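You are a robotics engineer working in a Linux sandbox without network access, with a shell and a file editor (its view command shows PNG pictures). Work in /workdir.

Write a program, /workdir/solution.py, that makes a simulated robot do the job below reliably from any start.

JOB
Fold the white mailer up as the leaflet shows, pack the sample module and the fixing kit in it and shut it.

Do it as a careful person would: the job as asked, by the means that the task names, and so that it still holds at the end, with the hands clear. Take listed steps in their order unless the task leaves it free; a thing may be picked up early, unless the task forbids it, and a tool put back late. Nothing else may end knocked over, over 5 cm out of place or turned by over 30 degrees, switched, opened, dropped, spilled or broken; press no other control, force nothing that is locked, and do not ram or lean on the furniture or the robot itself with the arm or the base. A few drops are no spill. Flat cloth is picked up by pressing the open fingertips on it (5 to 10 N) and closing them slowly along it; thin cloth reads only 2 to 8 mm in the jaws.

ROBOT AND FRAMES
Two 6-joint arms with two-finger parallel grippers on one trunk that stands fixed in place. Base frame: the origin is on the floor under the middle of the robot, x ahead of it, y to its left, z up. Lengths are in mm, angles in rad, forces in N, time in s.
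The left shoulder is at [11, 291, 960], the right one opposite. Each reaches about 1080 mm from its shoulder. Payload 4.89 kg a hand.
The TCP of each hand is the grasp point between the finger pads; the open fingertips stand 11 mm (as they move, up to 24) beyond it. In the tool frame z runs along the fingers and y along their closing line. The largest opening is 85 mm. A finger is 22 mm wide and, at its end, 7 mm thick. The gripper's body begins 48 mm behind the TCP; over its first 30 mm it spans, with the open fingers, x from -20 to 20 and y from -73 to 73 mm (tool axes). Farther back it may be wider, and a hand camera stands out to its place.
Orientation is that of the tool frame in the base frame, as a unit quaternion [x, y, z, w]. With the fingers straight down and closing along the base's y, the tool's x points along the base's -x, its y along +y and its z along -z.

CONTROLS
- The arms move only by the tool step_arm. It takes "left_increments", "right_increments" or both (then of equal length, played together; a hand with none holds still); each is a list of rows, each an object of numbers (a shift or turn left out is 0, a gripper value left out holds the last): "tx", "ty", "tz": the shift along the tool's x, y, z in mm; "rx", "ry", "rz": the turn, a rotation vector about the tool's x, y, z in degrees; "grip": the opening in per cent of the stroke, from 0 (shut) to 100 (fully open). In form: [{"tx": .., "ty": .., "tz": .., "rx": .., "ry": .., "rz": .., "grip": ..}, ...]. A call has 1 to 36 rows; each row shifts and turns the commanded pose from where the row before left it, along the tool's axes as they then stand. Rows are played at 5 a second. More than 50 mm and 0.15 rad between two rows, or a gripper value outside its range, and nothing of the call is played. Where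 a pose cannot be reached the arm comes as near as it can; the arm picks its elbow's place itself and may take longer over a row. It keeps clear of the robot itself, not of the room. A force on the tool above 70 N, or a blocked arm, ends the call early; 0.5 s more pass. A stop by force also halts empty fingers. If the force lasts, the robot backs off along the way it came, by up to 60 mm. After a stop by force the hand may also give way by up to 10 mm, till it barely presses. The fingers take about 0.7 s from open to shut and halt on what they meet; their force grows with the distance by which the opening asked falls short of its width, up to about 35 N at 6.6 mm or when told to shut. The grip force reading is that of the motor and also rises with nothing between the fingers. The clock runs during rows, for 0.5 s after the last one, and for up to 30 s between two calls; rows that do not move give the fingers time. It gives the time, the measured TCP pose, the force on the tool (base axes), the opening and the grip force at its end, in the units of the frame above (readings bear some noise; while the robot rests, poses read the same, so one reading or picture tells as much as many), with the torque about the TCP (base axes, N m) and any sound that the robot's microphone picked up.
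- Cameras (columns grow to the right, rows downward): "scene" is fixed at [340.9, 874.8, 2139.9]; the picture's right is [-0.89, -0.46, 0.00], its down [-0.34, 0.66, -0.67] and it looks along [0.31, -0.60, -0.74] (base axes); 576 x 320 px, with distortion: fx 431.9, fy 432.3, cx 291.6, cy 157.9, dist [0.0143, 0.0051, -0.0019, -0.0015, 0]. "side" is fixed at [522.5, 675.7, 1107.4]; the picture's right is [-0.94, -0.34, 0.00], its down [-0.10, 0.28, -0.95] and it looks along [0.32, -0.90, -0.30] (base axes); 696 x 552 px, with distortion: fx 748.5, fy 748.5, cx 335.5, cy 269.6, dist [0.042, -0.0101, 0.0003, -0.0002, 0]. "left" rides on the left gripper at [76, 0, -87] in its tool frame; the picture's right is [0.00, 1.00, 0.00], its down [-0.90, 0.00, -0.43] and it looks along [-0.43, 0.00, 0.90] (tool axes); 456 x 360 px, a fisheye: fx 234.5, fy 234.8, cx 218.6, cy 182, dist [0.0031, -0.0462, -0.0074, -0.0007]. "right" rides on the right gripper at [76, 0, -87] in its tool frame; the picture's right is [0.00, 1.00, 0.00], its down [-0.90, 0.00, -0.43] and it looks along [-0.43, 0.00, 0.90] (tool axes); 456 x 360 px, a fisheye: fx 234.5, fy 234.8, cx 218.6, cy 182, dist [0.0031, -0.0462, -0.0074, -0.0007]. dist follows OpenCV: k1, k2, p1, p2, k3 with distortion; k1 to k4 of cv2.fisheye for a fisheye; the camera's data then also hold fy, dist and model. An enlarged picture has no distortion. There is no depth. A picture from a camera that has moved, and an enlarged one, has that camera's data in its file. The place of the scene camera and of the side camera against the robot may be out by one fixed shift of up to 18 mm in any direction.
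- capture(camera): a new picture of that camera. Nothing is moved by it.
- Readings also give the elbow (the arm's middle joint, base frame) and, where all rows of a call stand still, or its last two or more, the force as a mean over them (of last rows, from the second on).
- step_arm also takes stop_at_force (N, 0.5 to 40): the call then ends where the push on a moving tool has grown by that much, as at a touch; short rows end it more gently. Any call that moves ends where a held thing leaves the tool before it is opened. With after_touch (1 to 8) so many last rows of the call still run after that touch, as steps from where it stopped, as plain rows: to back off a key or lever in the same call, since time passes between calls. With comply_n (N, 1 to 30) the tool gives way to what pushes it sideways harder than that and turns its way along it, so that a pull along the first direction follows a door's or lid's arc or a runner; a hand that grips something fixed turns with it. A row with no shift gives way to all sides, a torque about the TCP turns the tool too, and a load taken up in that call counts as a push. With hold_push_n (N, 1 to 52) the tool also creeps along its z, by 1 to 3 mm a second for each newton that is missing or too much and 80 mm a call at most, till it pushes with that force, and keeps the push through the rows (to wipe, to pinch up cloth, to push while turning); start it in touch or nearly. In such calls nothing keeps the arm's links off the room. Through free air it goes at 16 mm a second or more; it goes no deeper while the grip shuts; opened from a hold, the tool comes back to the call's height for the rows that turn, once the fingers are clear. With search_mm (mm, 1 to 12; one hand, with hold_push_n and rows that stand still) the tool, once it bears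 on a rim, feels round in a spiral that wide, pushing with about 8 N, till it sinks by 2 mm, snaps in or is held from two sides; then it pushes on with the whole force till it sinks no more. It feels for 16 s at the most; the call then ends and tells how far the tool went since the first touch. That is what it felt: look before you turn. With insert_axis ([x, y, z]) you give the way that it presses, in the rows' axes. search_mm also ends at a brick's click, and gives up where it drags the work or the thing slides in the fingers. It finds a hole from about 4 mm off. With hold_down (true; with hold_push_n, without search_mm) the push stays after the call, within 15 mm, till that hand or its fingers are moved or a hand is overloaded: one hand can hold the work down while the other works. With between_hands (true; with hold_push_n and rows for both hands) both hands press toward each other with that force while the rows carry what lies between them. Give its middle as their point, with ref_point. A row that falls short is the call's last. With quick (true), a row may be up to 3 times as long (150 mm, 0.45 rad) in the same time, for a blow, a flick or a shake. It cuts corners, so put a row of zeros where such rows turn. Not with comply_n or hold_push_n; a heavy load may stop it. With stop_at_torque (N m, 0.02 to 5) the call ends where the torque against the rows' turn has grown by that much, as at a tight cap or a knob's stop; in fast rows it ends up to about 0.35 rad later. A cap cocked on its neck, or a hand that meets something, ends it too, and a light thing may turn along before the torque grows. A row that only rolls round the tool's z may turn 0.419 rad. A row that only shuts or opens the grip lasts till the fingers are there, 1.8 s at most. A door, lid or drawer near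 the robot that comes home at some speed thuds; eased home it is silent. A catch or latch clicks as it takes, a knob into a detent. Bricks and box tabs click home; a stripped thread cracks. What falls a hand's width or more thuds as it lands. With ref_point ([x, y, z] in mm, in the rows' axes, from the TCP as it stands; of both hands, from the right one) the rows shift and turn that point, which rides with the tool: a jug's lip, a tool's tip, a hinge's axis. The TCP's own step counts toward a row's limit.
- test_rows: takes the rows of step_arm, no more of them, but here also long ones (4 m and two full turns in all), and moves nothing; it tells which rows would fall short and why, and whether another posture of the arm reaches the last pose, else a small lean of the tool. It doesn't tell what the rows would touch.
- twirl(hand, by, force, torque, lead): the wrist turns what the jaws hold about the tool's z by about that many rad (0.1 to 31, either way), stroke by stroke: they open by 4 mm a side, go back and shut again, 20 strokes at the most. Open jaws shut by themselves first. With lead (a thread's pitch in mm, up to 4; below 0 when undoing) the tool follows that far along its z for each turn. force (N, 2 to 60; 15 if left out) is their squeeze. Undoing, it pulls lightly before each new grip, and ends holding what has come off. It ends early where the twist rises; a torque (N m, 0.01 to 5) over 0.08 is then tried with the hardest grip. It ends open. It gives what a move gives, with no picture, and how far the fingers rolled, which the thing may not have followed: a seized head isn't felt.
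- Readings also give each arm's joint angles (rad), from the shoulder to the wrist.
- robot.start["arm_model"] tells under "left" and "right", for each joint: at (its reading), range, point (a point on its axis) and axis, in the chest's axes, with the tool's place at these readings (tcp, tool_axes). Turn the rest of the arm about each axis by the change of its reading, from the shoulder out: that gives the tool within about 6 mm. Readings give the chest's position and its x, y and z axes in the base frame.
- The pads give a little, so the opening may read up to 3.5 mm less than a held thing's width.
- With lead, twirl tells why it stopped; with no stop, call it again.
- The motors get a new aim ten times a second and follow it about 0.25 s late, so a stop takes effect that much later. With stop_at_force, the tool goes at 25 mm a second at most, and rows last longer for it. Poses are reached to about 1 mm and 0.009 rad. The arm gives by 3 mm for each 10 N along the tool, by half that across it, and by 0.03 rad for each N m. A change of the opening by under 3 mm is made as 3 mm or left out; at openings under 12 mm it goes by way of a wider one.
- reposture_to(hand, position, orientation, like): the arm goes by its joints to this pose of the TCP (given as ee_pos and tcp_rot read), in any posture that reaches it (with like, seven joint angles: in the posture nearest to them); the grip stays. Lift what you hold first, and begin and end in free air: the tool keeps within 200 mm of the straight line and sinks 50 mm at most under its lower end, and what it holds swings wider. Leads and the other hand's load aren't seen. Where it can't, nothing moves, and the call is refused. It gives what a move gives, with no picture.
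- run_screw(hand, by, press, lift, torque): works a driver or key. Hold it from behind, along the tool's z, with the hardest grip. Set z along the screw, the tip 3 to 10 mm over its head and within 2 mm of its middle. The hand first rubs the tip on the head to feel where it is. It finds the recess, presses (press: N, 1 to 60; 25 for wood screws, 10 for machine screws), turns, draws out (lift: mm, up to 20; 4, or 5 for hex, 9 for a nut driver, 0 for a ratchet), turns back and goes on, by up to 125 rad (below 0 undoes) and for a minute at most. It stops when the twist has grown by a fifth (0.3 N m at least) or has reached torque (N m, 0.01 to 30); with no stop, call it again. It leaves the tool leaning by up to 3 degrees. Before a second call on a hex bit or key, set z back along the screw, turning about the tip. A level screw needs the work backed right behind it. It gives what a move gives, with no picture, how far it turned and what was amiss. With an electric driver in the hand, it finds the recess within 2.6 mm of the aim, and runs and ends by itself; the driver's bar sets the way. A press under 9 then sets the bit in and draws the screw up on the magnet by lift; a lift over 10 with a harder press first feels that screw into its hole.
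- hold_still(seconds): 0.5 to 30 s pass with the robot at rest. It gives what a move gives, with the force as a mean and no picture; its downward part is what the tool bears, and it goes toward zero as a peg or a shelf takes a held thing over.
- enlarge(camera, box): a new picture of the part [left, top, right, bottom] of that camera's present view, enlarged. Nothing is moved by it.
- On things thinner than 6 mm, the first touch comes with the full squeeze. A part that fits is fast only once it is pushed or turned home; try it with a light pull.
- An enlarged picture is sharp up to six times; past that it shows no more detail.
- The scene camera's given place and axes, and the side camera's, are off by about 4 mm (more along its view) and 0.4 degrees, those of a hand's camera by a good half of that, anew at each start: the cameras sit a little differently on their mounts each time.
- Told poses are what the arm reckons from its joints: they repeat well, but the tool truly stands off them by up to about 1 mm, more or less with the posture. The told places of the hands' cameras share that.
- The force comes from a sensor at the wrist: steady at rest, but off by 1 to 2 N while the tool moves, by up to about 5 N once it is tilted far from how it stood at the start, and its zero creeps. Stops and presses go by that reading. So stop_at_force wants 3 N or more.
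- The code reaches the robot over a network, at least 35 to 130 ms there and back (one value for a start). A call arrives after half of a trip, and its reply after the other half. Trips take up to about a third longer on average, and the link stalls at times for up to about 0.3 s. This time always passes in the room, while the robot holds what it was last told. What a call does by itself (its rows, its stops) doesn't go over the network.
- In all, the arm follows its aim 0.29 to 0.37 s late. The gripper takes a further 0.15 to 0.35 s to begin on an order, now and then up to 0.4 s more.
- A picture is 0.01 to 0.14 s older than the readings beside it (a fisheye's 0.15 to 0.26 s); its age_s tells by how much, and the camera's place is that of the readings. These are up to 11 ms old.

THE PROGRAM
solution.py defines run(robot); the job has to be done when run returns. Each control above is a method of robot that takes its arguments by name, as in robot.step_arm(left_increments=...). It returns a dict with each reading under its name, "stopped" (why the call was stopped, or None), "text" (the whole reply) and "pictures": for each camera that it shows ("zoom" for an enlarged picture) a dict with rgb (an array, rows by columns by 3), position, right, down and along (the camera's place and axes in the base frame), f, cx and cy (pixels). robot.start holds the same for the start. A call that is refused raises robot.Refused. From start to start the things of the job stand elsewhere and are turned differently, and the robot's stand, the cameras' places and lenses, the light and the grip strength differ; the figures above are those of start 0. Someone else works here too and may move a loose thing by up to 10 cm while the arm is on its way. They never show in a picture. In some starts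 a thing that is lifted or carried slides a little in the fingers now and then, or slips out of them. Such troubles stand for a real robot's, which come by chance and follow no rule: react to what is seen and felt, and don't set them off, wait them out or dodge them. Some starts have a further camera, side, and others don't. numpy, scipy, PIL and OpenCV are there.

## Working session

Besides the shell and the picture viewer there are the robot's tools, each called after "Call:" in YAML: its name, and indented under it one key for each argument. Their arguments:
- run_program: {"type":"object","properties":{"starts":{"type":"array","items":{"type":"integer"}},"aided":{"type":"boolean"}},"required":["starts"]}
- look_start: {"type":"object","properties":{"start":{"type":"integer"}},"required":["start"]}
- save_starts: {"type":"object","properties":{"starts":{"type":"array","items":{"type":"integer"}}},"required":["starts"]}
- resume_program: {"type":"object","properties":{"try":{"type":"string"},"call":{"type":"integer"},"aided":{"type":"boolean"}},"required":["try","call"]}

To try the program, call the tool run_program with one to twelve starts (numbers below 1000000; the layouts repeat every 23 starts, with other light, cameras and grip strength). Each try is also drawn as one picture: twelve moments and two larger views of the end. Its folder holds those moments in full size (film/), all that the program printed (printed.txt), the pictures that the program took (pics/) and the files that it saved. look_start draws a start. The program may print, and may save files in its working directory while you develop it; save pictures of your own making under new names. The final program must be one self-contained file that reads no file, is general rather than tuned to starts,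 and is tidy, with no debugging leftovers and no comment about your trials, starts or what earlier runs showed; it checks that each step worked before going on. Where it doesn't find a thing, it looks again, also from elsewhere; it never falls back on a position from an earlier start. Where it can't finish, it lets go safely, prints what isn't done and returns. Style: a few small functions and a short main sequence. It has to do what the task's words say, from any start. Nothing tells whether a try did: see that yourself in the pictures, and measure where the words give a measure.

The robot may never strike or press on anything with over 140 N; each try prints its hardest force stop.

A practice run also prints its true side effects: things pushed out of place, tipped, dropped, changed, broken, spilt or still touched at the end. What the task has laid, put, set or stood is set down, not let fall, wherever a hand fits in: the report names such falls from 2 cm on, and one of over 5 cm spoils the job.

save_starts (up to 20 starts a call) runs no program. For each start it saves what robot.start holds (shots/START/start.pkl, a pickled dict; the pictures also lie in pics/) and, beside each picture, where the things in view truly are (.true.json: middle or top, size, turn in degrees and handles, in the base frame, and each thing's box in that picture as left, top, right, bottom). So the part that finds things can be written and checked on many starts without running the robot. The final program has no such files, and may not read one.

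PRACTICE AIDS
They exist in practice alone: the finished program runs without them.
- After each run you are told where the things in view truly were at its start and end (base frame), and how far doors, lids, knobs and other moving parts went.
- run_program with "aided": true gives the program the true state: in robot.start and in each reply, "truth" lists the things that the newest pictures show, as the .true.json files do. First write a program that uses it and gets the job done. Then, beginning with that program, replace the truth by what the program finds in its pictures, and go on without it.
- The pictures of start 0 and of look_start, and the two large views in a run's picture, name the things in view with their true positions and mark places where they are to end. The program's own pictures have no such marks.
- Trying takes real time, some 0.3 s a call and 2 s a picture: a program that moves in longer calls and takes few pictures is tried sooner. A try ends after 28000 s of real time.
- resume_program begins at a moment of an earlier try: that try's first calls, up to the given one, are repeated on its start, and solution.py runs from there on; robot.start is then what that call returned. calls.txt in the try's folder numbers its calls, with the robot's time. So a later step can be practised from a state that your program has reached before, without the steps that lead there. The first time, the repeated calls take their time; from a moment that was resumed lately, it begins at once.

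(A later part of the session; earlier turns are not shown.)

Call:
run_program:
  starts: [200,201,202,203,204,205,206,207,208,209,210,211]

```text
start 200: the program ran to its end; ended at 722 s after 401 calls; force stops 0; side effects: none; picture: runs/047_start200/film.png
truly, at the start (base frame, mm): white mailer middle [786.0, -188.0, 741.0], turned -141.0 degrees; sample module middle [741.0, 179.0, 752.0], turned 2.0 degrees; white mailer inside top [789.0, -191.0, 743.0], turned -141.0 degrees; fixing kit middle [734.0, -501.0, 749.0], turned 134.0 degrees; white mailer left front ear middle [825.0, -47.0, 741.0], turned to -0.0 degrees (shut 90.0, open 0.0); white mailer right inner wall middle [629.0, -316.0, 741.0], turned to 0.0 degrees (shut 90.0, open 0.0); white mailer front wall middle [732.0, -121.0, 741.0], turned to 0.0 degrees (shut 90.0, open 0.0); white mailer right wall top middle [657.0, -293.0, 741.0], turned to 0.0 degrees (shut 90.0, open 0.0); white mailer right outer wall middle [685.0, -271.0, 741.0], turned to -0.0 degrees (shut 90.0, open 0.0); white mailer right front ear middle [640.0, -197.0, 741.0], turned to -0.0 degrees (shut 90.0, open 0.0); white mailer right back ear middle [748.0, -329.0, 741.0], turned to 0.0 degrees (shut 90.0, open 0.0); white mailer left outer wall middle [888.0, -106.0, 741.0], turned to -0.0 degrees (shut 90.0, open 0.0); white mailer left wall top middle [916.0, -83.0, 741.0], turned to 0.0 degrees (shut 90.0, open 0.0); white mailer left inner wall middle [943.0, -61.0, 741.0], turned to 0.0 degrees (shut 90.0, open 0.0)
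truly, at the end (base frame, mm): white mailer middle [719.0, -61.0, 741.0], turned -90.0 degrees; sample module middle [714.0, -62.0, 755.0], turned -90.0 degrees; white mailer inside top [723.0, -61.0, 743.0], turned -90.0 degrees; fixing kit middle [722.0, -60.0, 776.0], turned -90.0 degrees; white mailer right wall top middle [720.0, -156.0, 806.0], turned to 92.8 degrees (shut 90.0, open 0.0); white mailer left wall top middle [719.0, 34.0, 807.0], turned to 89.5 degrees (shut 90.0, open 0.0); white mailer right front ear middle [689.0, -156.0, 773.0], turned to 89.5 degrees (shut 90.0, open 0.0); white mailer left front ear middle [688.0, 34.0, 773.0], turned to 89.5 degrees (shut 90.0, open 0.0); white mailer right outer wall middle [720.0, -159.0, 774.0], turned to 89.6 degrees (shut 90.0, open 0.0); white mailer left outer wall middle [719.0, 38.0, 774.0], turned to 89.6 degrees (shut 90.0, open 0.0); white mailer right lid wing middle [721.0, -148.0, 780.0], turned to 89.1 degrees (shut 90.0, open 0.0); white mailer left lid wing middle [720.0, 26.0, 781.0], turned to 89.1 degrees (shut 90.0, open 0.0); white mailer right inner wall middle [720.0, -152.0, 774.0], turned to 86.5 degrees (shut 90.0, open 0.0); white mailer left inner wall middle [719.0, 30.0, 775.0], turned to 89.9 degrees (shut 90.0, open 0.0); white mailer right back ear middle [749.0, -156.0, 772.0], turned to 89.5 degrees (shut 90.0, open 0.0); white mailer left back ear middle [748.0, 34.0, 772.0], turned to 89.5 degrees (shut 90.0, open 0.0)
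truly, parts that move: white mailer left front ear turns from 90 (shut) to 0 (open) degrees: -0 at the start, -19.5 to 172 on the way, 89.5 at the end; white mailer right inner wall turns from 90 (shut) to 0 (open) degrees: 0 at the start, 0 to 109.4 on the way, 86.5 at the end; white mailer front wall turns from 90 (shut) to 0 (open) degrees: 0 at the start, 0 to 143.6 on the way, 89.2 at the end; white mailer right wall top turns from 90 (shut) to 0 (open) degrees: 0 at the start, 0 to 99.4 on the way, 92.8 at the end; white mailer right outer wall turns from 90 (shut) to 0 (open) degrees: -0 at the start, -2.2 to 92.7 on the way, 89.6 at the end; white mailer right front ear turns from 90 (shut) to 0 (open) degrees: -0 at the start, -19.5 to 166.2 on the way, 89.5 at the end; white mailer right back ear turns from 90 (shut) to 0 (open) degrees: 0 at the start, -76.5 to 172 on the way, 89.5 at the end; white mailer left outer wall turns from 90 (shut) to 0 (open) degrees: -0 at the start, -0 to 92.6 on the way, 89.6 at the end
Trouble with packing the fixing kit: the fixing kit is not between the fingers
The mailer is folded, packed and shut.

start 201: the program ran to its end; ended at 57 s after 44 calls; force stops 0; side effects: none; picture: runs/047_start201/film.png
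truly, at the start (base frame, mm): white mailer middle [769.0, -137.0, 741.0], turned -152.0 degrees; sample module middle [712.0, 162.0, 752.0], turned 145.0 degrees; white mailer inside top [771.0, -141.0, 743.0], turned -152.0 degrees; fixing kit middle [739.0, -482.0, 749.0], turned -42.0 degrees; white mailer right inner wall middle [590.0, -231.0, 741.0], turned to -0.0 degrees (shut 90.0, open 0.0); white mailer right wall top middle [621.0, -215.0, 741.0], turned to -0.0 degrees (shut 90.0, open 0.0); white mailer right back ear middle [704.0, -268.0, 741.0], turned to 0.0 degrees (shut 90.0, open 0.0); white mailer right outer wall middle [653.0, -198.0, 741.0], turned to -0.0 degrees (shut 90.0, open 0.0); white mailer right front ear middle [624.0, -117.0, 741.0], turned to -0.0 degrees (shut 90.0, open 0.0); white mailer right lid wing middle [751.0, -341.0, 741.0], turned to 0.0 degrees (shut 90.0, open 0.0); white mailer front wall middle [729.0, -61.0, 741.0], turned to 0.0 degrees (shut 90.0, open 0.0); white mailer left front ear middle [835.0, -7.0, 741.0], turned to -0.0 degrees (shut 90.0, open 0.0)
truly, at the end (base frame, mm): white mailer middle [769.0, -137.0, 741.0], turned -152.0 degrees; sample module middle [712.0, 162.0, 752.0], turned 145.0 degrees; white mailer inside top [771.0, -141.0, 743.0], turned -152.0 degrees; fixing kit middle [739.0, -482.0, 749.0], turned -42.0 degrees; white mailer right inner wall middle [590.0, -231.0, 741.0], turned to -0.0 degrees (shut 90.0, open 0.0); white mailer right wall top middle [621.0, -215.0, 741.0], turned to -0.0 degrees (shut 90.0, open 0.0); white mailer right back ear middle [704.0, -268.0, 741.0], turned to 0.0 degrees (shut 90.0, open 0.0); white mailer right outer wall middle [653.0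, -198.0, 741.0], turned to -0.0 degrees (shut 90.0, open 0.0); white mailer right lid wing middle [751.0, -341.0, 741.0], turned to 0.0 degrees (shut 90.0, open 0.0); white mailer right front ear middle [624.0, -117.0, 741.0], turned to -0.0 degrees (shut 90.0, open 0.0)
truly, parts that move: white mailer right inner wall turns from 90 (shut) to 0 (open) degrees: -0 at the start, -0 to -0 on the way, -0 at the end; white mailer right wall top turns from 90 (shut) to 0 (open) degrees: -0 at the start, -0 to -0 on the way, -0 at the end; white mailer right back ear turns from 90 (shut) to 0 (open) degrees: 0 at the start, 0 to 0 on the way, 0 at the end; white mailer right outer wall turns from 90 (shut) to 0 (open) degrees: -0 at the start, -0 to -0 on the way, -0 at the end; white mailer right front ear turns from 90 (shut) to 0 (open) degrees: -0 at the start, -0 to -0 on the way, -0 at the end; white mailer right lid wing turns from 90 (shut) to 0 (open) degrees: 0 at the start, 0 to 0 on the way, 0 at the end; white mailer front wall turns from 90 (shut) to 0 (open) degrees: 0 at the start, 0 to 0 on the way, 0 at the end; white mailer left front ear turns from 90 (shut) to 0 (open) degrees: -0 at the start, -0 to -0 on the way, -0 at the end
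Trouble with finding the table and the blank: the flat blank was not found
Trouble with finding the table and the blank: the flat blank was not found
Trouble with finding the table and the blank: the flat blank was not found
Not done: finding the table and the blank, putting the sample module aside, putting the fixing kit aside, raising the back wall, raising the front wall, setting the box square, leaning the lid back, folding the right ears in, folding the left ears in, raising the left wall, raising the right wall, standing the back wall upright, locking the right wall, locking the left wall, packing the sample module, packing the fixing kit, folding the right wing, folding the left wing, folding the tuck flap, shutting the lid

start 202: the program ran to its end; ended at 696 s after 387 calls; force stops 0; side effects: none; picture: runs/047_start202/film.png
truly, at the start (base frame, mm): white mailer middle [761.0, -199.0, 741.0], turned -79.0 degrees; sample module middle [840.0, 97.0, 752.0], turned -158.0 degrees; white mailer inside top [765.0, -198.0, 743.0], turned -79.0 degrees; fixing kit middle [671.0, -590.0, 749.0], turned -16.0 degrees; white mailer left inner wall middle [721.0, -1.0, 741.0], turned to 0.0 degrees (shut 90.0, open 0.0); white mailer left wall top middle [728.0, -35.0, 741.0], turned to 0.0 degrees (shut 90.0, open 0.0); white mailer left front ear middle [654.0, -99.0, 741.0], turned to -0.0 degrees (shut 90.0, open 0.0); white mailer left outer wall middle [735.0, -70.0, 741.0], turned to -0.0 degrees (shut 90.0, open 0.0); white mailer left back ear middle [821.0, -65.0, 741.0], turned to 0.0 degrees (shut 90.0, open 0.0); white mailer front wall middle [677.0, -216.0, 741.0], turned to 0.0 degrees (shut 90.0, open 0.0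); white mailer right front ear middle [702.0, -332.0, 741.0], turned to -0.0 degrees (shut 90.0, open 0.0); white mailer left lid wing middle [907.0, -56.0, 741.0], turned to 0.0 degrees (shut 90.0, open 0.0); white mailer back wall middle [846.0, -181.0, 741.0], turned to -0.0 degrees (shut 90.0, open 0.0)
truly, at the end (base frame, mm): white mailer middle [713.0, -59.0, 741.0], turned -89.0 degrees; sample module middle [710.0, -64.0, 755.0], turned 92.0 degrees; white mailer inside top [717.0, -59.0, 743.0], turned -89.0 degrees; fixing kit middle [712.0, -61.0, 776.0], turned 92.0 degrees; white mailer left wall top middle [711.0, 36.0, 806.0], turned to 92.4 degrees (shut 90.0, open 0.0); white mailer right wall top middle [716.0, -155.0, 807.0], turned to 90.4 degrees (shut 90.0, open 0.0); white mailer left front ear middle [681.0, 35.0, 773.0], turned to 89.5 degrees (shut 90.0, open 0.0); white mailer right front ear middle [685.0, -155.0, 773.0], turned to 89.5 degrees (shut 90.0, open 0.0); white mailer left outer wall middle [711.0, 39.0, 774.0], turned to 89.6 degrees (shut 90.0, open 0.0); white mailer right outer wall middle [716.0, -158.0, 774.0], turned to 89.6 degrees (shut 90.0, open 0.0); white mailer left lid wing middle [713.0, 28.0, 780.0], turned to 89.1 degrees (shut 90.0, open 0.0); white mailer left inner wall middle [711.0, 32.0, 774.0], turned to 86.9 degrees (shut 90.0, open 0.0); white mailer right lid wing middle [717.0, -147.0, 780.0], turned to 89.1 degrees (shut 90.0, open 0.0); white mailer right inner wall middle [716.0, -151.0, 775.0], turned to 89.0 degrees (shut 90.0, open 0.0); white mailer left back ear middle [740.0, 36.0, 772.0], turned to 89.5 degrees (shut 90.0, open 0.0); white mailer right back ear middle [745.0, -154.0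, 772.0], turned to 89.5 degrees (shut 90.0, open 0.0)
truly, parts that move: white mailer left inner wall turns from 90 (shut) to 0 (open) degrees: 0 at the start, 0 to 109.6 on the way, 86.9 at the end; white mailer left wall top turns from 90 (shut) to 0 (open) degrees: 0 at the start, 0 to 99.5 on the way, 92.4 at the end; white mailer left front ear turns from 90 (shut) to 0 (open) degrees: -0 at the start, -19.8 to 163.4 on the way, 89.5 at the end; white mailer left outer wall turns from 90 (shut) to 0 (open) degrees: -0 at the start, -0.2 to 93.7 on the way, 89.6 at the end; white mailer left back ear turns from 90 (shut) to 0 (open) degrees: 0 at the start, -72.4 to 170.9 on the way, 89.5 at the end; white mailer front wall turns from 90 (shut) to 0 (open) degrees: 0 at the start, 0 to 143.7 on the way, 89.2 at the end; white mailer right front ear turns from 90 (shut) to 0 (open) degrees: -0 at the start, -19.8 to 170.6 on the way, 89.5 at the end; white mailer left lid wing turns from 90 (shut) to 0 (open) degrees: 0 at the start, 0 to 161.2 on the way, 89.1 at the end
The mailer is folded, packed and shut.

start 203: the program ran to its end; ended at 748 s after 396 calls; force stops 0; side effects: none; picture: runs/047_start203/film.png
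truly, at the start (base frame, mm): white mailer middle [795.0, -124.0, 741.0], turned -105.0 degrees; sample module middle [904.0, 220.0, 752.0], turned -173.0 degrees; white mailer inside top [798.0, -125.0, 743.0], turned -105.0 degrees; fixing kit middle [785.0, -642.0, 749.0], turned 28.0 degrees; white mailer left front ear middle [744.0, 14.0, 741.0], turned to -0.0 degrees (shut 90.0, open 0.0); white mailer left inner wall middle [848.0, 71.0, 741.0], turned to 0.0 degrees (shut 90.0, open 0.0); white mailer left wall top middle [839.0, 37.0, 741.0], turned to 0.0 degrees (shut 90.0, open 0.0); white mailer left outer wall middle [829.0, 3.0, 741.0], turned to -0.0 degrees (shut 90.0, open 0.0); white mailer right front ear middle [681.0, -215.0, 741.0], turned to -0.0 degrees (shut 90.0, open 0.0); white mailer front wall middle [711.0, -101.0, 741.0], turned to 0.0 degrees (shut 90.0, open 0.0); white mailer right inner wall middle [741.0, -318.0, 741.0], turned to 0.0 degrees (shut 90.0, open 0.0); white mailer right wall top middle [750.0, -284.0, 741.0], turned to 0.0 degrees (shut 90.0, open 0.0); white mailer right outer wall middle [760.0, -250.0, 741.0], turned to -0.0 degrees (shut 90.0, open 0.0); white mailer left back ear middle [908.0, -32.0, 741.0], turned to 0.0 degrees (shut 90.0, open 0.0); white mailer right back ear middle [845.0, -261.0, 741.0], turned to 0.0 degrees (shut 90.0, open 0.0); white mailer back wall middle [878.0, -147.0, 741.0], turned to -0.0 degrees (shut 90.0, open 0.0)
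truly, at the end (base frame, mm): white mailer middle [766.0, -59.0, 741.0], turned -90.0 degrees; sample module middle [763.0, -59.0, 755.0], turned 90.0 degrees; white mailer inside top [770.0, -59.0, 743.0], turned -90.0 degrees; fixing kit middle [766.0, -59.0, 776.0], turned 89.0 degrees; white mailer right lid wing middle [762.0, -147.0, 817.0], turned to 88.3 degrees (shut 90.0, open 0.0); white mailer left lid wing middle [762.0, 28.0, 817.0], turned to 88.3 degrees (shut 90.0, open 0.0); white mailer right wall top middle [766.0, -155.0, 806.0], turned to 91.4 degrees (shut 90.0, open 0.0); white mailer left wall top middle [767.0, 36.0, 807.0], turned to 88.7 degrees (shut 90.0, open 0.0); white mailer left front ear middle [737.0, 36.0, 772.0], turned to 89.5 degrees (shut 90.0, open 0.0); white mailer right front ear middle [736.0, -154.0, 772.0], turned to 89.5 degrees (shut 90.0, open 0.0); white mailer tuck flap middle [705.0, -59.0, 856.0], turned to 54.2 degrees (shut 90.0, open 0.0); white mailer right outer wall middle [766.0, -158.0, 774.0], turned to 89.6 degrees (shut 90.0, open 0.0); white mailer left outer wall middle [767.0, 39.0, 774.0], turned to 89.6 degrees (shut 90.0, open 0.0); white mailer left inner wall middle [767.0, 32.0, 775.0], turned to 90.7 degrees (shut 90.0, open 0.0); white mailer right inner wall middle [766.0, -151.0, 774.0], turned to 87.9 degrees (shut 90.0, open 0.0); white mailer right back ear middle [795.0, -155.0, 772.0], turned to 89.5 degrees (shut 90.0, open 0.0)
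truly, parts that move: white mailer left front ear turns from 90 (shut) to 0 (open) degrees: -0 at the start, -23 to 172 on the way, 89.5 at the end; white mailer left inner wall turns from 90 (shut) to 0 (open) degrees: 0 at the start, 0 to 109.8 on the way, 90.7 at the end; white mailer left wall top turns from 90 (shut) to 0 (open) degrees: 0 at the start, 0 to 99.6 on the way, 88.7 at the end; white mailer left outer wall turns from 90 (shut) to 0 (open) degrees: -0 at the start, -0 to 92.2 on the way, 89.6 at the end; white mailer right front ear turns from 90 (shut) to 0 (open) degrees: -0 at the start, -23 to 163.2 on the way, 89.5 at the end; white mailer front wall turns from 90 (shut) to 0 (open) degrees: 0 at the start, 0 to 144.9 on the way, 91 at the end; white mailer right inner wall turns from 90 (shut) to 0 (open) degrees: 0 at the start, 0 to 109.5 on the way, 87.9 at the end; white mailer right wall top turns from 90 (shut) to 0 (open) degrees: 0 at the start, 0 to 99.6 on the way, 91.4 at the end
Trouble with shutting the lid: the lid is blocked
Trouble with shutting the lid: the lid has not stayed shut
Trouble with shutting the lid: the lid has not stayed shut
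Not done: shutting the lid

start 204: the program ran to its end; ended at 708 s after 381 calls; force stops 0; side effects: none; picture: runs/047_start204/film.png
truly, at the start (base frame, mm): white mailer middle [760.0, -234.0, 741.0], turned -111.0 degrees; sample module middle [802.0, 128.0, 752.0], turned -179.0 degrees; white mailer inside top [764.0, -235.0, 743.0], turned -111.0 degrees; fixing kit middle [860.0, -541.0, 749.0], turned 0.0 degrees; white mailer right front ear middle [638.0, -314.0, 741.0], turned to -0.0 degrees (shut 90.0, open 0.0); white mailer right inner wall middle [688.0, -423.0, 741.0], turned to 0.0 degrees (shut 90.0, open 0.0); white mailer right wall top middle [700.0, -390.0, 741.0], turned to 0.0 degrees (shut 90.0, open 0.0); white mailer right outer wall middle [713.0, -356.0, 741.0], turned to -0.0 degrees (shut 90.0, open 0.0)
truly, at the end (base frame, mm): white mailer middle [719.0, -59.0, 741.0], turned -90.0 degrees; sample module middle [720.0, -61.0, 755.0], turned 91.0 degrees; white mailer inside top [723.0, -59.0, 743.0], turned -90.0 degrees; fixing kit middle [720.0, -61.0, 776.0], turned 90.0 degrees; white mailer left wall top middle [719.0, 36.0, 807.0], turned to 89.7 degrees (shut 90.0, open 0.0); white mailer right wall top middle [719.0, -155.0, 806.0], turned to 92.6 degrees (shut 90.0, open 0.0); white mailer left front ear middle [688.0, 36.0, 773.0], turned to 89.5 degrees (shut 90.0, open 0.0); white mailer right front ear middle [689.0, -155.0, 773.0], turned to 89.5 degrees (shut 90.0, open 0.0); white mailer left outer wall middle [719.0, 39.0, 774.0], turned to 89.6 degrees (shut 90.0, open 0.0); white mailer right outer wall middle [719.0, -158.0, 774.0], turned to 89.6 degrees (shut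 90.0, open 0.0); white mailer left lid wing middle [720.0, 28.0, 781.0], turned to 89.1 degrees (shut 90.0, open 0.0); white mailer right lid wing middle [720.0, -147.0, 781.0], turned to 89.1 degrees (shut 90.0, open 0.0); white mailer left inner wall middle [719.0, 32.0, 775.0], turned to 89.7 degrees (shut 90.0, open 0.0); white mailer right inner wall middle [719.0, -151.0, 774.0], turned to 86.7 degrees (shut 90.0, open 0.0); white mailer left back ear middle [748.0, 36.0, 772.0], turned to 89.5 degrees (shut 90.0, open 0.0); white mailer right back ear middle [749.0, -154.0, 772.0], turned to 89.5 degrees (shut 90.0, open 0.0)
truly, parts that move: white mailer right front ear turns from 90 (shut) to 0 (open) degrees: -0 at the start, -19.1 to 165.8 on the way, 89.5 at the end; white mailer right inner wall turns from 90 (shut) to 0 (open) degrees: 0 at the start, 0 to 109.6 on the way, 86.7 at the end; white mailer right wall top turns from 90 (shut) to 0 (open) degrees: 0 at the start, 0 to 99.5 on the way, 92.6 at the end; white mailer right outer wall turns from 90 (shut) to 0 (open) degrees: -0 at the start, -2.1 to 92.7 on the way, 89.6 at the end; white mailer front wall turns from 90 (shut) to 0 (open) degrees: 0 at the start, 0 to 143.5 on the way, 89.2 at the end; white mailer left front ear turns from 90 (shut) to 0 (open) degrees: -0 at the start, -19.1 to 167.1 on the way, 89.5 at the end; white mailer right back ear turns from 90 (shut) to 0 (open) degrees: 0 at the start, -75.8 to 172 on the way, 89.5 at the end; white mailer back wall turns from 90 (shut) to 0 (open) degrees: -0 at the start, -0 to 161.7 on the way, 91.2 at the end
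The mailer is folded, packed and shut.

start 205: the program ran to its end; ended at 705 s after 393 calls; force stops 0; side effects: none; picture: runs/047_start205/film.png
truly, at the start (base frame, mm): white mailer middle [786.0, -284.0, 741.0], turned -101.0 degrees; sample module middle [870.0, 49.0, 752.0], turned -154.0 degrees; white mailer inside top [790.0, -285.0, 743.0], turned -101.0 degrees; fixing kit middle [763.0, -605.0, 749.0], turned 122.0 degrees; white mailer left front ear middle [725.0, -151.0, 741.0], turned to -0.0 degrees (shut 90.0, open 0.0); white mailer right front ear middle [680.0, -384.0, 741.0], turned to -0.0 degrees (shut 90.0, open 0.0); white mailer left inner wall middle [824.0, -85.0, 741.0], turned to 0.0 degrees (shut 90.0, open 0.0); white mailer left wall top middle [818.0, -120.0, 741.0], turned to 0.0 degrees (shut 90.0, open 0.0); white mailer right inner wall middle [747.0, -482.0, 741.0], turned to 0.0 degrees (shut 90.0, open 0.0); white mailer right wall top middle [754.0, -448.0, 741.0], turned to 0.0 degrees (shut 90.0, open 0.0); white mailer left outer wall middle [811.0, -155.0, 741.0], turned to -0.0 degrees (shut 90.0, open 0.0); white mailer right outer wall middle [761.0, -412.0, 741.0], turned to -0.0 degrees (shut 90.0, open 0.0); white mailer front wall middle [701.0, -267.0, 741.0], turned to 0.0 degrees (shut 90.0, open 0.0)
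truly, at the end (base frame, mm): white mailer middle [715.0, -60.0, 741.0], turned -90.0 degrees; sample module middle [711.0, -66.0, 755.0], turned 90.0 degrees; white mailer inside top [719.0, -60.0, 743.0], turned -90.0 degrees; fixing kit middle [716.0, -61.0, 776.0], turned -89.0 degrees; white mailer right wall top middle [715.0, -155.0, 806.0], turned to 92.6 degrees (shut 90.0, open 0.0); white mailer left wall top middle [714.0, 35.0, 806.0], turned to 90.8 degrees (shut 90.0, open 0.0); white mailer right front ear middle [685.0, -155.0, 773.0], turned to 89.5 degrees (shut 90.0, open 0.0); white mailer left front ear middle [684.0, 35.0, 773.0], turned to 89.5 degrees (shut 90.0, open 0.0); white mailer right outer wall middle [715.0, -159.0, 774.0], turned to 89.6 degrees (shut 90.0, open 0.0); white mailer left outer wall middle [714.0, 39.0, 774.0], turned to 89.6 degrees (shut 90.0, open 0.0); white mailer right lid wing middle [716.0, -147.0, 780.0], turned to 89.1 degrees (shut 90.0, open 0.0); white mailer left lid wing middle [716.0, 27.0, 780.0], turned to 89.1 degrees (shut 90.0, open 0.0); white mailer right inner wall middle [715.0, -151.0, 774.0], turned to 86.7 degrees (shut 90.0, open 0.0); white mailer left inner wall middle [714.0, 31.0, 774.0], turned to 88.6 degrees (shut 90.0, open 0.0); white mailer right back ear middle [745.0, -155.0, 772.0], turned to 89.5 degrees (shut 90.0, open 0.0); white mailer left back ear middle [744.0, 35.0, 772.0], turned to 89.5 degrees (shut 90.0, open 0.0)
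truly, parts that move: white mailer left front ear turns from 90 (shut) to 0 (open) degrees: -0 at the start, -25.9 to 170.6 on the way, 89.5 at the end; white mailer right front ear turns from 90 (shut) to 0 (open) degrees: -0 at the start, -25.9 to 166.4 on the way, 89.5 at the end; white mailer left inner wall turns from 90 (shut) to 0 (open) degrees: 0 at the start, 0 to 106.8 on the way, 88.6 at the end; white mailer left wall top turns from 90 (shut) to 0 (open) degrees: 0 at the start, 0 to 99.5 on the way, 90.8 at the end; white mailer right inner wall turns from 90 (shut) to 0 (open) degrees: 0 at the start, 0 to 109.1 on the way, 86.7 at the end; white mailer right wall top turns from 90 (shut) to 0 (open) degrees: 0 at the start, 0 to 99.4 on the way, 92.6 at the end; white mailer left outer wall turns from 90 (shut) to 0 (open) degrees: -0 at the start, -0 to 93.1 on the way, 89.6 at the end; white mailer right outer wall turns from 90 (shut) to 0 (open) degrees: -0 at the start, -1.9 to 92.8 on the way, 89.6 at the end
The mailer is folded, packed and shut.

start 206: the program ran to its end; ended at 115 s after 90 calls; force stops 0; side effects: none; picture: runs/047_start206/film.png
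truly, at the start (base frame, mm): white mailer middle [852.0, -341.0, 741.0], turned 39.0 degrees; sample module middle [889.0, 206.0, 752.0], turned -161.0 degrees; white mailer inside top [850.0, -338.0, 743.0], turned 39.0 degrees; fixing kit middle [705.0, -621.0, 749.0], turned -3.0 degrees; white mailer tuck flap middle [692.0, -146.0, 741.0], turned to -0.0 degrees (shut 90.0, open 0.0); white mailer left inner wall middle [696.0, -469.0, 741.0], turned to 0.0 degrees (shut 90.0, open 0.0); white mailer left wall top middle [723.0, -447.0, 741.0], turned to 0.0 degrees (shut 90.0, open 0.0); white mailer left outer wall middle [751.0, -424.0, 741.0], turned to -0.0 degrees (shut 90.0, open 0.0); white mailer left back ear middle [706.0, -351.0, 741.0], turned to 0.0 degrees (shut 90.0, open 0.0); white mailer lid middle [744.0, -208.0, 741.0], turned to -0.0 degrees (shut 90.0, open 0.0); white mailer left lid wing middle [658.0, -279.0, 741.0], turned to 0.0 degrees (shut 90.0, open 0.0); white mailer left front ear middle [814.0, -482.0, 741.0], turned to -0.0 degrees (shut 90.0, open 0.0); white mailer right lid wing middle [829.0, -138.0, 741.0], turned to 0.0 degrees (shut 90.0, open 0.0)
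truly, at the end (base frame, mm): white mailer middle [852.0, -341.0, 741.0], turned 39.0 degrees; sample module middle [791.0, 281.0, 752.0], turned -180.0 degrees; white mailer inside top [850.0, -338.0, 743.0], turned 39.0 degrees; fixing kit middle [794.0, -624.0, 749.0], turned 0.0 degrees; white mailer left lid wing middle [658.0, -279.0, 741.0], turned to 0.0 degrees (shut 90.0, open 0.0); white mailer left back ear middle [706.0, -351.0, 741.0], turned to 0.0 degrees (shut 90.0, open 0.0); white mailer left inner wall middle [696.0, -469.0, 741.0], turned to 0.0 degrees (shut 90.0, open 0.0); white mailer left wall top middle [723.0, -447.0, 741.0], turned to 0.0 degrees (shut 90.0, open 0.0); white mailer left outer wall middle [751.0, -424.0, 741.0], turned to -0.0 degrees (shut 90.0, open 0.0); white mailer lid middle [744.0, -208.0, 741.0], turned to -0.0 degrees (shut 90.0, open 0.0); white mailer tuck flap middle [692.0, -146.0, 741.0], turned to -0.0 degrees (shut 90.0, open 0.0); white mailer back wall middle [797.0, -274.0, 741.0], turned to -0.0 degrees (shut 90.0, open 0.0); white mailer left front ear middle [814.0, -482.0, 741.0], turned to -0.0 degrees (shut 90.0, open 0.0)
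truly, parts that move: white mailer tuck flap turns from 90 (shut) to 0 (open) degrees: -0 at the start, -0 to -0 on the way, -0 at the end; white mailer left inner wall turns from 90 (shut) to 0 (open) degrees: 0 at the start, 0 to 0 on the way, 0 at the end; white mailer left wall top turns from 90 (shut) to 0 (open) degrees: 0 at the start, 0 to 0 on the way, 0 at the end; white mailer left outer wall turns from 90 (shut) to 0 (open) degrees: -0 at the start, -0 to -0 on the way, -0 at the end; white mailer left back ear turns from 90 (shut) to 0 (open) degrees: 0 at the start, 0 to 0 on the way, 0 at the end; white mailer lid turns from 90 (shut) to 0 (open) degrees: -0 at the start, -0 to -0 on the way, -0 at the end; white mailer left lid wing turns from 90 (shut) to 0 (open) degrees: 0 at the start, 0 to 0 on the way, 0 at the end; white mailer left front ear turns from 90 (shut) to 0 (open) degrees: -0 at the start, -0 to -0 on the way, -0 at the end
Trouble with raising the back wall: the box has moved
Trouble with raising the back wall: the box has moved
Trouble with raising the back wall: the box has moved
Not done: raising the back wall, raising the front wall, setting the box square, leaning the lid back, folding the right ears in, folding the left ears in, raising the left wall, raising the right wall, standing the back wall upright, locking the right wall, locking the left wall, packing the sample module, packing the fixing kit, folding the right wing, folding the left wing, folding the tuck flap, shutting the lid

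start 207: the program ran to its end; ended at 716 s after 397 calls; force stops 0; side effects: none; picture: runs/047_start207/film.png
truly, at the start (base frame, mm): white mailer middle [773.0, -132.0, 741.0], turned -106.0 degrees; sample module middle [839.0, 191.0, 752.0], turned 164.0 degrees; white mailer inside top [777.0, -133.0, 743.0], turned -106.0 degrees; fixing kit middle [821.0, -526.0, 749.0], turned -15.0 degrees; white mailer right inner wall middle [719.0, -327.0, 741.0], turned to 0.0 degrees (shut 90.0, open 0.0); white mailer right wall top middle [729.0, -293.0, 741.0], turned to 0.0 degrees (shut 90.0, open 0.0); white mailer right outer wall middle [738.0, -258.0, 741.0], turned to -0.0 degrees (shut 90.0, open 0.0); white mailer right front ear middle [660.0, -224.0, 741.0], turned to -0.0 degrees (shut 90.0, open 0.0); white mailer right back ear middle [824.0, -269.0, 741.0], turned to 0.0 degrees (shut 90.0, open 0.0); white mailer left front ear middle [723.0, 5.0, 741.0], turned to -0.0 degrees (shut 90.0, open 0.0); white mailer front wall middle [690.0, -109.0, 741.0], turned to 0.0 degrees (shut 90.0, open 0.0); white mailer right lid wing middle [909.0, -285.0, 741.0], turned to 0.0 degrees (shut 90.0, open 0.0); white mailer left wall top middle [818.0, 29.0, 741.0], turned to 0.0 degrees (shut 90.0, open 0.0); white mailer left outer wall middle [808.0, -6.0, 741.0], turned to -0.0 degrees (shut 90.0, open 0.0); white mailer left inner wall middle [827.0, 63.0, 741.0], turned to 0.0 degrees (shut 90.0, open 0.0); white mailer back wall middle [857.0, -155.0, 741.0], turned to -0.0 degrees (shut 90.0, open 0.0)
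truly, at the end (base frame, mm): white mailer middle [725.0, -60.0, 741.0], turned -90.0 degrees; sample module middle [723.0, -60.0, 755.0], turned 90.0 degrees; white mailer inside top [729.0, -60.0, 743.0], turned -90.0 degrees; fixing kit middle [724.0, -62.0, 776.0], turned 91.0 degrees; white mailer right wall top middle [726.0, -156.0, 806.0], turned to 93.3 degrees (shut 90.0, open 0.0); white mailer left wall top middle [724.0, 35.0, 806.0], turned to 92.5 degrees (shut 90.0, open 0.0); white mailer right front ear middle [695.0, -156.0, 773.0], turned to 89.5 degrees (shut 90.0, open 0.0); white mailer left front ear middle [694.0, 34.0, 773.0], turned to 89.5 degrees (shut 90.0, open 0.0); white mailer right outer wall middle [726.0, -159.0, 774.0], turned to 89.6 degrees (shut 90.0, open 0.0); white mailer left outer wall middle [724.0, 38.0, 774.0], turned to 89.6 degrees (shut 90.0, open 0.0); white mailer right lid wing middle [726.0, -148.0, 782.0], turned to 89.0 degrees (shut 90.0, open 0.0); white mailer left lid wing middle [725.0, 27.0, 782.0], turned to 89.0 degrees (shut 90.0, open 0.0); white mailer right inner wall middle [726.0, -152.0, 774.0], turned to 86.1 degrees (shut 90.0, open 0.0); white mailer left inner wall middle [724.0, 31.0, 774.0], turned to 86.9 degrees (shut 90.0, open 0.0); white mailer right back ear middle [755.0, -155.0, 772.0], turned to 89.5 degrees (shut 90.0, open 0.0); white mailer left back ear middle [754.0, 35.0, 772.0], turned to 89.5 degrees (shut 90.0, open 0.0)
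truly, parts that move: white mailer right inner wall turns from 90 (shut) to 0 (open) degrees: 0 at the start, 0 to 109.6 on the way, 86.1 at the end; white mailer right wall top turns from 90 (shut) to 0 (open) degrees: 0 at the start, 0 to 99.3 on the way, 93.3 at the end; white mailer right outer wall turns from 90 (shut) to 0 (open) degrees: -0 at the start, -0.1 to 91.9 on the way, 89.6 at the end; white mailer right front ear turns from 90 (shut) to 0 (open) degrees: -0 at the start, -17.4 to 169.6 on the way, 89.5 at the end; white mailer right back ear turns from 90 (shut) to 0 (open) degrees: 0 at the start, -71.3 to 170.8 on the way, 89.5 at the end; white mailer left front ear turns from 90 (shut) to 0 (open) degrees: -0 at the start, -17.4 to 167 on the way, 89.5 at the end; white mailer front wall turns from 90 (shut) to 0 (open) degrees: 0 at the start, 0 to 142.8 on the way, 89.2 at the end; white mailer right lid wing turns from 90 (shut) to 0 (open) degrees: 0 at the start, -0.2 to 162.3 on the way, 89 at the end
Trouble with putting the sample module aside: the sample module is not between the fingers
The mailer is folded, packed and shut.

start 208: the program ran to its end; ended at 725 s after 407 calls; force stops 0; side effects: none; picture: runs/047_start208/film.png
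truly, at the start (base frame, mm): white mailer middle [764.0, -138.0, 741.0], turned -90.0 degrees; sample module middle [703.0, 186.0, 752.0], turned 27.0 degrees; white mailer inside top [768.0, -138.0, 743.0], turned -90.0 degrees; fixing kit middle [701.0, -578.0, 749.0], turned -1.0 degrees; white mailer left front ear middle [679.0, -19.0, 741.0], turned to -0.0 degrees (shut 90.0, open 0.0); white mailer left inner wall middle [765.0, 64.0, 741.0], turned to 0.0 degrees (shut 90.0, open 0.0); white mailer left wall top middle [765.0, 29.0, 741.0], turned to 0.0 degrees (shut 90.0, open 0.0); white mailer right inner wall middle [763.0, -340.0, 741.0], turned to 0.0 degrees (shut 90.0, open 0.0); white mailer right front ear middle [678.0, -257.0, 741.0], turned to -0.0 degrees (shut 90.0, open 0.0); white mailer left outer wall middle [764.0, -7.0, 741.0], turned to -0.0 degrees (shut 90.0, open 0.0); white mailer right wall top middle [763.0, -305.0, 741.0], turned to 0.0 degrees (shut 90.0, open 0.0); white mailer right outer wall middle [763.0, -269.0, 741.0], turned to -0.0 degrees (shut 90.0, open 0.0); white mailer front wall middle [678.0, -138.0, 741.0], turned to 0.0 degrees (shut 90.0, open 0.0); white mailer right back ear middle [848.0, -257.0, 741.0], turned to 0.0 degrees (shut 90.0, open 0.0); white mailer left back ear middle [850.0, -20.0, 741.0], turned to 0.0 degrees (shut 90.0, open 0.0); white mailer back wall middle [850.0, -139.0, 741.0], turned to -0.0 degrees (shut 90.0, open 0.0)
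truly, at the end (base frame, mm): white mailer middle [714.0, -60.0, 741.0], turned -89.0 degrees; sample module middle [711.0, -65.0, 755.0], turned -90.0 degrees; white mailer inside top [718.0, -60.0, 743.0], turned -89.0 degrees; fixing kit middle [713.0, -60.0, 776.0], turned 92.0 degrees; white mailer left wall top middle [711.0, 36.0, 806.0], turned to 91.8 degrees (shut 90.0, open 0.0); white mailer right wall top middle [716.0, -155.0, 806.0], turned to 91.9 degrees (shut 90.0, open 0.0); white mailer left front ear middle [681.0, 35.0, 773.0], turned to 89.5 degrees (shut 90.0, open 0.0); white mailer right front ear middle [685.0, -155.0, 773.0], turned to 89.5 degrees (shut 90.0, open 0.0); white mailer left outer wall middle [711.0, 39.0, 774.0], turned to 89.6 degrees (shut 90.0, open 0.0); white mailer right outer wall middle [716.0, -158.0, 774.0], turned to 89.6 degrees (shut 90.0, open 0.0); white mailer left lid wing middle [713.0, 28.0, 780.0], turned to 89.1 degrees (shut 90.0, open 0.0); white mailer left inner wall middle [712.0, 32.0, 774.0], turned to 87.5 degrees (shut 90.0, open 0.0); white mailer right lid wing middle [717.0, -147.0, 780.0], turned to 89.1 degrees (shut 90.0, open 0.0); white mailer right inner wall middle [716.0, -151.0, 774.0], turned to 87.5 degrees (shut 90.0, open 0.0); white mailer left back ear middle [741.0, 36.0, 772.0], turned to 89.5 degrees (shut 90.0, open 0.0); white mailer right back ear middle [745.0, -154.0, 772.0], turned to 89.5 degrees (shut 90.0, open 0.0)
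truly, parts that move: white mailer left front ear turns from 90 (shut) to 0 (open) degrees: -0 at the start, -14.7 to 164.6 on the way, 89.5 at the end; white mailer left inner wall turns from 90 (shut) to 0 (open) degrees: 0 at the start, 0 to 109.6 on the way, 87.5 at the end; white mailer left wall top turns from 90 (shut) to 0 (open) degrees: 0 at the start, 0 to 99.5 on the way, 91.8 at the end; white mailer right inner wall turns from 90 (shut) to 0 (open) degrees: 0 at the start, 0 to 108.4 on the way, 87.5 at the end; white mailer right front ear turns from 90 (shut) to 0 (open) degrees: -0 at the start, -14.7 to 171.4 on the way, 89.5 at the end; white mailer left outer wall turns from 90 (shut) to 0 (open) degrees: -0 at the start, -2.2 to 93.4 on the way, 89.6 at the end; white mailer right wall top turns from 90 (shut) to 0 (open) degrees: 0 at the start, 0 to 99.4 on the way, 91.9 at the end; white mailer right outer wall turns from 90 (shut) to 0 (open) degrees: -0 at the start, -0 to 91.8 on the way, 89.6 at the end
Trouble with putting the fixing kit aside: stopped in row 6 (right hand): the held thing left the tool; the commanded pose is now the measured one
The mailer is folded, packed and shut.

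start 209: the program ran to its end; ended at 664 s after 370 calls; force stops 0; side effects: none; picture: runs/047_start209/film.png
truly, at the start (base frame, mm): white mailer middle [756.0, -184.0, 741.0], turned -145.0 degrees; sample module middle [797.0, 119.0, 752.0], turned 9.0 degrees; white mailer inside top [758.0, -187.0, 743.0], turned -145.0 degrees; fixing kit middle [720.0, -522.0, 749.0], turned -136.0 degrees; white mailer right inner wall middle [591.0, -300.0, 741.0], turned to -0.0 degrees (shut 90.0, open 0.0); white mailer right lid wing middle [764.0, -388.0, 741.0], turned to 0.0 degrees (shut 90.0, open 0.0); white mailer right back ear middle [708.0, -322.0, 741.0], turned to 0.0 degrees (shut 90.0, open 0.0); white mailer right wall top middle [620.0, -280.0, 741.0], turned to -0.0 degrees (shut 90.0, open 0.0); white mailer right outer wall middle [649.0, -259.0, 741.0], turned to -0.0 degrees (shut 90.0, open 0.0); white mailer left front ear middle [804.0, -46.0, 741.0], turned to -0.0 degrees (shut 90.0, open 0.0); white mailer front wall middle [706.0, -113.0, 741.0], turned to 0.0 degrees (shut 90.0, open 0.0); white mailer right front ear middle [610.0, -183.0, 741.0], turned to -0.0 degrees (shut 90.0, open 0.0); white mailer lid middle [855.0, -324.0, 741.0], turned to -0.0 degrees (shut 90.0, open 0.0); white mailer back wall middle [806.0, -255.0, 741.0], turned to -0.0 degrees (shut 90.0, open 0.0); white mailer tuck flap middle [902.0, -391.0, 741.0], turned to -0.0 degrees (shut 90.0, open 0.0); white mailer left outer wall middle [863.0, -108.0, 741.0], turned to -0.0 degrees (shut 90.0, open 0.0)
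truly, at the end (base frame, mm): white mailer middle [715.0, -60.0, 741.0], turned -90.0 degrees; sample module middle [715.0, -66.0, 755.0], turned -90.0 degrees; white mailer inside top [719.0, -60.0, 743.0], turned -90.0 degrees; fixing kit middle [717.0, -61.0, 776.0], turned -90.0 degrees; white mailer right wall top middle [715.0, -155.0, 806.0], turned to 92.8 degrees (shut 90.0, open 0.0); white mailer left wall top middle [714.0, 35.0, 806.0], turned to 91.8 degrees (shut 90.0, open 0.0); white mailer right front ear middle [684.0, -155.0, 773.0], turned to 89.5 degrees (shut 90.0, open 0.0); white mailer left front ear middle [684.0, 35.0, 773.0], turned to 89.5 degrees (shut 90.0, open 0.0); white mailer right outer wall middle [715.0, -159.0, 774.0], turned to 89.6 degrees (shut 90.0, open 0.0); white mailer left outer wall middle [714.0, 38.0, 774.0], turned to 89.6 degrees (shut 90.0, open 0.0); white mailer right lid wing middle [716.0, -148.0, 781.0], turned to 89.1 degrees (shut 90.0, open 0.0); white mailer left lid wing middle [716.0, 27.0, 781.0], turned to 89.1 degrees (shut 90.0, open 0.0); white mailer right inner wall middle [715.0, -152.0, 774.0], turned to 86.6 degrees (shut 90.0, open 0.0); white mailer left inner wall middle [714.0, 31.0, 774.0], turned to 87.6 degrees (shut 90.0, open 0.0); white mailer right back ear middle [744.0, -155.0, 772.0], turned to 89.5 degrees (shut 90.0, open 0.0); white mailer left back ear middle [744.0, 35.0, 772.0], turned to 89.5 degrees (shut 90.0, open 0.0)
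truly, parts that move: white mailer right inner wall turns from 90 (shut) to 0 (open) degrees: -0 at the start, -0 to 102.6 on the way, 86.6 at the end; white mailer right lid wing turns from 90 (shut) to 0 (open) degrees: 0 at the start, -0.8 to 162.1 on the way, 89.1 at the end; white mailer right back ear turns from 90 (shut) to 0 (open) degrees: 0 at the start, -71.6 to 172 on the way, 89.5 at the end; white mailer right wall top turns from 90 (shut) to 0 (open) degrees: -0 at the start, -0 to 99.4 on the way, 92.8 at the end; white mailer right outer wall turns from 90 (shut) to 0 (open) degrees: -0 at the start, -1 to 91.8 on the way, 89.6 at the end; white mailer left front ear turns from 90 (shut) to 0 (open) degrees: -0 at the start, -20.5 to 172 on the way, 89.5 at the end; white mailer front wall turns from 90 (shut) to 0 (open) degrees: 0 at the start, 0 to 144 on the way, 89.3 at the end; white mailer right front ear turns from 90 (shut) to 0 (open) degrees: -0 at the start, -20.5 to 161 on the way, 89.5 at the end
The mailer is folded, packed and shut.

start 210: the program ran to its end; ended at 718 s after 402 calls; force stops 0; side effects: none; picture: runs/047_start210/film.png
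truly, at the start (base frame, mm): white mailer middle [811.0, -299.0, 741.0], turned -44.0 degrees; sample module middle [891.0, 26.0, 752.0], turned -71.0 degrees; white mailer inside top [814.0, -297.0, 743.0], turned -44.0 degrees; fixing kit middle [809.0, -572.0, 749.0], turned 79.0 degrees; white mailer left inner wall middle [665.0, -160.0, 741.0], turned to -0.0 degrees (shut 90.0, open 0.0); white mailer left wall top middle [690.0, -184.0, 741.0], turned to -0.0 degrees (shut 90.0, open 0.0); white mailer left outer wall middle [716.0, -209.0, 741.0], turned to -0.0 degrees (shut 90.0, open 0.0); white mailer left back ear middle [784.0, -156.0, 741.0], turned to 0.0 degrees (shut 90.0, open 0.0); white mailer left front ear middle [667.0, -279.0, 741.0], turned to -0.0 degrees (shut 90.0, open 0.0); white mailer left lid wing middle [849.0, -99.0, 741.0], turned to 0.0 degrees (shut 90.0, open 0.0); white mailer front wall middle [752.0, -362.0, 741.0], turned to 0.0 degrees (shut 90.0, open 0.0)
truly, at the end (base frame, mm): white mailer middle [771.0, -67.0, 741.0], turned -88.0 degrees; sample module middle [771.0, -70.0, 755.0], turned -88.0 degrees; white mailer inside top [775.0, -66.0, 743.0], turned -88.0 degrees; fixing kit middle [772.0, -67.0, 776.0], turned 92.0 degrees; white mailer right wall top middle [775.0, -162.0, 806.0], turned to 92.9 degrees (shut 90.0, open 0.0); white mailer left wall top middle [767.0, 29.0, 806.0], turned to 92.4 degrees (shut 90.0, open 0.0); white mailer right front ear middle [744.0, -163.0, 773.0], turned to 89.5 degrees (shut 90.0, open 0.0); white mailer left front ear middle [736.0, 27.0, 773.0], turned to 89.5 degrees (shut 90.0, open 0.0); white mailer right outer wall middle [775.0, -165.0, 774.0],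 turned to 89.6 degrees (shut 90.0, open 0.0); white mailer left outer wall middle [767.0, 32.0, 774.0], turned to 89.6 degrees (shut 90.0, open 0.0); white mailer right lid wing middle [776.0, -154.0, 780.0], turned to 89.1 degrees (shut 90.0, open 0.0); white mailer right inner wall middle [774.0, -158.0, 774.0], turned to 86.5 degrees (shut 90.0, open 0.0); white mailer left lid wing middle [768.0, 21.0, 780.0], turned to 89.1 degrees (shut 90.0, open 0.0); white mailer left inner wall middle [767.0, 25.0, 774.0], turned to 86.9 degrees (shut 90.0, open 0.0); white mailer right back ear middle [804.0, -160.0, 772.0], turned to 89.5 degrees (shut 90.0, open 0.0); white mailer left back ear middle [796.0, 30.0, 772.0], turned to 89.5 degrees (shut 90.0, open 0.0)
truly, parts that move: white mailer left inner wall turns from 90 (shut) to 0 (open) degrees: -0 at the start, -0 to 109.4 on the way, 86.9 at the end; white mailer left wall top turns from 90 (shut) to 0 (open) degrees: -0 at the start, -0 to 99.4 on the way, 92.4 at the end; white mailer left outer wall turns from 90 (shut) to 0 (open) degrees: -0 at the start, -0.1 to 90.4 on the way, 89.6 at the end; white mailer left back ear turns from 90 (shut) to 0 (open) degrees: 0 at the start, -73.6 to 172 on the way, 89.5 at the end; white mailer left front ear turns from 90 (shut) to 0 (open) degrees: -0 at the start, -22.4 to 163.5 on the way, 89.5 at the end; white mailer left lid wing turns from 90 (shut) to 0 (open) degrees: 0 at the start, 0 to 163.7 on the way, 89.1 at the end; white mailer front wall turns from 90 (shut) to 0 (open) degrees: 0 at the start, 0 to 144.7 on the way, 89.2 at the end; white mailer back wall turns from 90 (shut) to 0 (open) degrees: -0 at the start, -0 to 161.1 on the way, 91.2 at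 the end
Trouble with raising the left wall: the fingers did not get under the side wall
The mailer is folded, packed and shut.

start 211: the program ran to its end; ended at 723 s after 390 calls; force stops 0; side effects: none; picture: runs/047_start211/film.png
truly, at the start (base frame, mm): white mailer middle [751.0, -179.0, 741.0], turned -104.0 degrees; sample module middle [943.0, 43.0, 752.0], turned 130.0 degrees; white mailer inside top [755.0, -180.0, 743.0], turned -104.0 degrees; fixing kit middle [866.0, -547.0, 749.0], turned -166.0 degrees; white mailer left front ear middle [697.0, -43.0, 741.0], turned to -0.0 degrees (shut 90.0, open 0.0); white mailer left inner wall middle [800.0, 17.0, 741.0], turned to 0.0 degrees (shut 90.0, open 0.0); white mailer left wall top middle [792.0, -17.0, 741.0], turned to 0.0 degrees (shut 90.0, open 0.0); white mailer left outer wall middle [783.0, -52.0, 741.0], turned to -0.0 degrees (shut 90.0, open 0.0); white mailer front wall middle [667.0, -158.0, 741.0], turned to 0.0 degrees (shut 90.0, open 0.0)
truly, at the end (base frame, mm): white mailer middle [718.0, -61.0, 741.0], turned -91.0 degrees; sample module middle [719.0, -62.0, 755.0], turned 88.0 degrees; white mailer inside top [722.0, -61.0, 743.0], turned -91.0 degrees; fixing kit middle [719.0, -58.0, 776.0], turned -92.0 degrees; white mailer right wall top middle [715.0, -156.0, 806.0], turned to 91.5 degrees (shut 90.0, open 0.0); white mailer left wall top middle [720.0, 34.0, 806.0], turned to 92.5 degrees (shut 90.0, open 0.0); white mailer right front ear middle [685.0, -155.0, 773.0], turned to 89.5 degrees (shut 90.0, open 0.0); white mailer left front ear middle [690.0, 35.0, 773.0], turned to 89.5 degrees (shut 90.0, open 0.0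); white mailer right outer wall middle [715.0, -159.0, 774.0], turned to 89.6 degrees (shut 90.0, open 0.0); white mailer right lid wing middle [716.0, -148.0, 781.0], turned to 89.1 degrees (shut 90.0, open 0.0); white mailer left outer wall middle [720.0, 38.0, 774.0], turned to 89.6 degrees (shut 90.0, open 0.0); white mailer right inner wall middle [715.0, -152.0, 774.0], turned to 87.8 degrees (shut 90.0, open 0.0); white mailer left lid wing middle [721.0, 27.0, 781.0], turned to 89.1 degrees (shut 90.0, open 0.0); white mailer left inner wall middle [720.0, 31.0, 774.0], turned to 86.8 degrees (shut 90.0, open 0.0); white mailer right back ear middle [745.0, -157.0, 772.0], turned to 89.5 degrees (shut 90.0, open 0.0); white mailer left back ear middle [750.0, 34.0, 772.0], turned to 89.5 degrees (shut 90.0, open 0.0)
truly, parts that move: white mailer left front ear turns from 90 (shut) to 0 (open) degrees: -0 at the start, -22.4 to 164.3 on the way, 89.5 at the end; white mailer left inner wall turns from 90 (shut) to 0 (open) degrees: 0 at the start, 0 to 109.9 on the way, 86.8 at the end; white mailer left wall top turns from 90 (shut) to 0 (open) degrees: 0 at the start, 0 to 99.4 on the way, 92.5 at the end; white mailer left outer wall turns from 90 (shut) to 0 (open) degrees: -0 at the start, -0 to 93.2 on the way, 89.6 at the end; white mailer front wall turns from 90 (shut) to 0 (open) degrees: 0 at the start, 0 to 144.6 on the way, 89.2 at the end; white mailer right front ear turns from 90 (shut) to 0 (open) degrees: -0 at the start, -22.4 to 172 on the way, 89.5 at the end; white mailer right outer wall turns from 90 (shut) to 0 (open) degrees: -0 at the start, -2.1 to 91.9 on the way, 89.6 at the end; white mailer right wall top turns from 90 (shut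) to 0 (open) degrees: 0 at the start, 0 to 99.5 on the way, 91.5 at the end
The mailer is folded, packed and shut.
```

```bash
cd /workdir && cp -r src src_047 && ls runs/047_start201/pics | head -50 && cat tmp/mont.py && cat tmp/v3.py | head -60
```

```text
000_left.json
000_left.png
000_right.json
000_right.png
000_scene.json
000_scene.png
000_side.json
000_side.png
003_left.json
003_left.png
004_right.json
004_right.png
008_left.json
008_left.png
009_right.json
009_right.png
012_left.json
012_left.png
014_right.json
014_right.png
020_left.json
020_left.png
021_right.json
021_right.png
025_left.json
025_left.png
026_right.json
026_right.png
030_left.json
030_left.png
031_right.json
031_right.png
037_left.json
037_left.png
038_right.json
038_right.png
042_left.json
042_left.png
043_right.json
043_right.png
047_left.json
047_left.png
048_right.json
048_right.png
import pickle, numpy as np, cv2, sys
def mont(ims, cols):
    h=max(i.shape[0] for i in ims); w=max(i.shape[1] for i in ims)
    rows=(len(ims)+cols-1)//cols
    M=np.zeros((rows*h,cols*w,3),np.uint8)
    for k,i in enumerate(ims):
        M[k//cols*h:k//cols*h+i.shape[0],k%cols*w:k%cols*w+i.shape[1]]=i
    return M
if __name__=='__main__':
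  for cam,sc in (('scene',0.8),('side',0.6)):
    ims=[]
    for s in range(23):
        d=pickle.load(open(f'shots/{s}/start.pkl','rb'))
        if cam not in d['pictures']: continue
        im=d['pictures'][cam]['rgb'][:,:,::-1].copy()
        im=cv2.resize(im,None,fx=sc,fy=sc,interpolation=cv2.INTER_AREA)
        cv2.putText(im,str(s),(5,20),0,0.7,(0,255,255),2)
        ims.append(im)
    cv2.imwrite(f'tmp/m_{cam}.png',mont(ims,4))
import sys; sys.path.insert(0,'tmp'); sys.path.insert(0,'.')
from v1 import *
ims=[]
for s in range(23):
    d=pickle.load(open(f'shots/{s}/start.pkl','rb'))
    im,a,b=rect(d['pictures']['scene'],np.array([0,0,740.]),np.array([0,-1,0]),np.array([1,0,0]),(-600,900),(1350,500),.3)
    im=grid(im,a,b,200)
    cv2.putText(im,str(s),(200,250),0,0.7,(0,255,255),2)
    ims.append(im)
cv2.imwrite('tmp/a.png',mont(ims,4))
```

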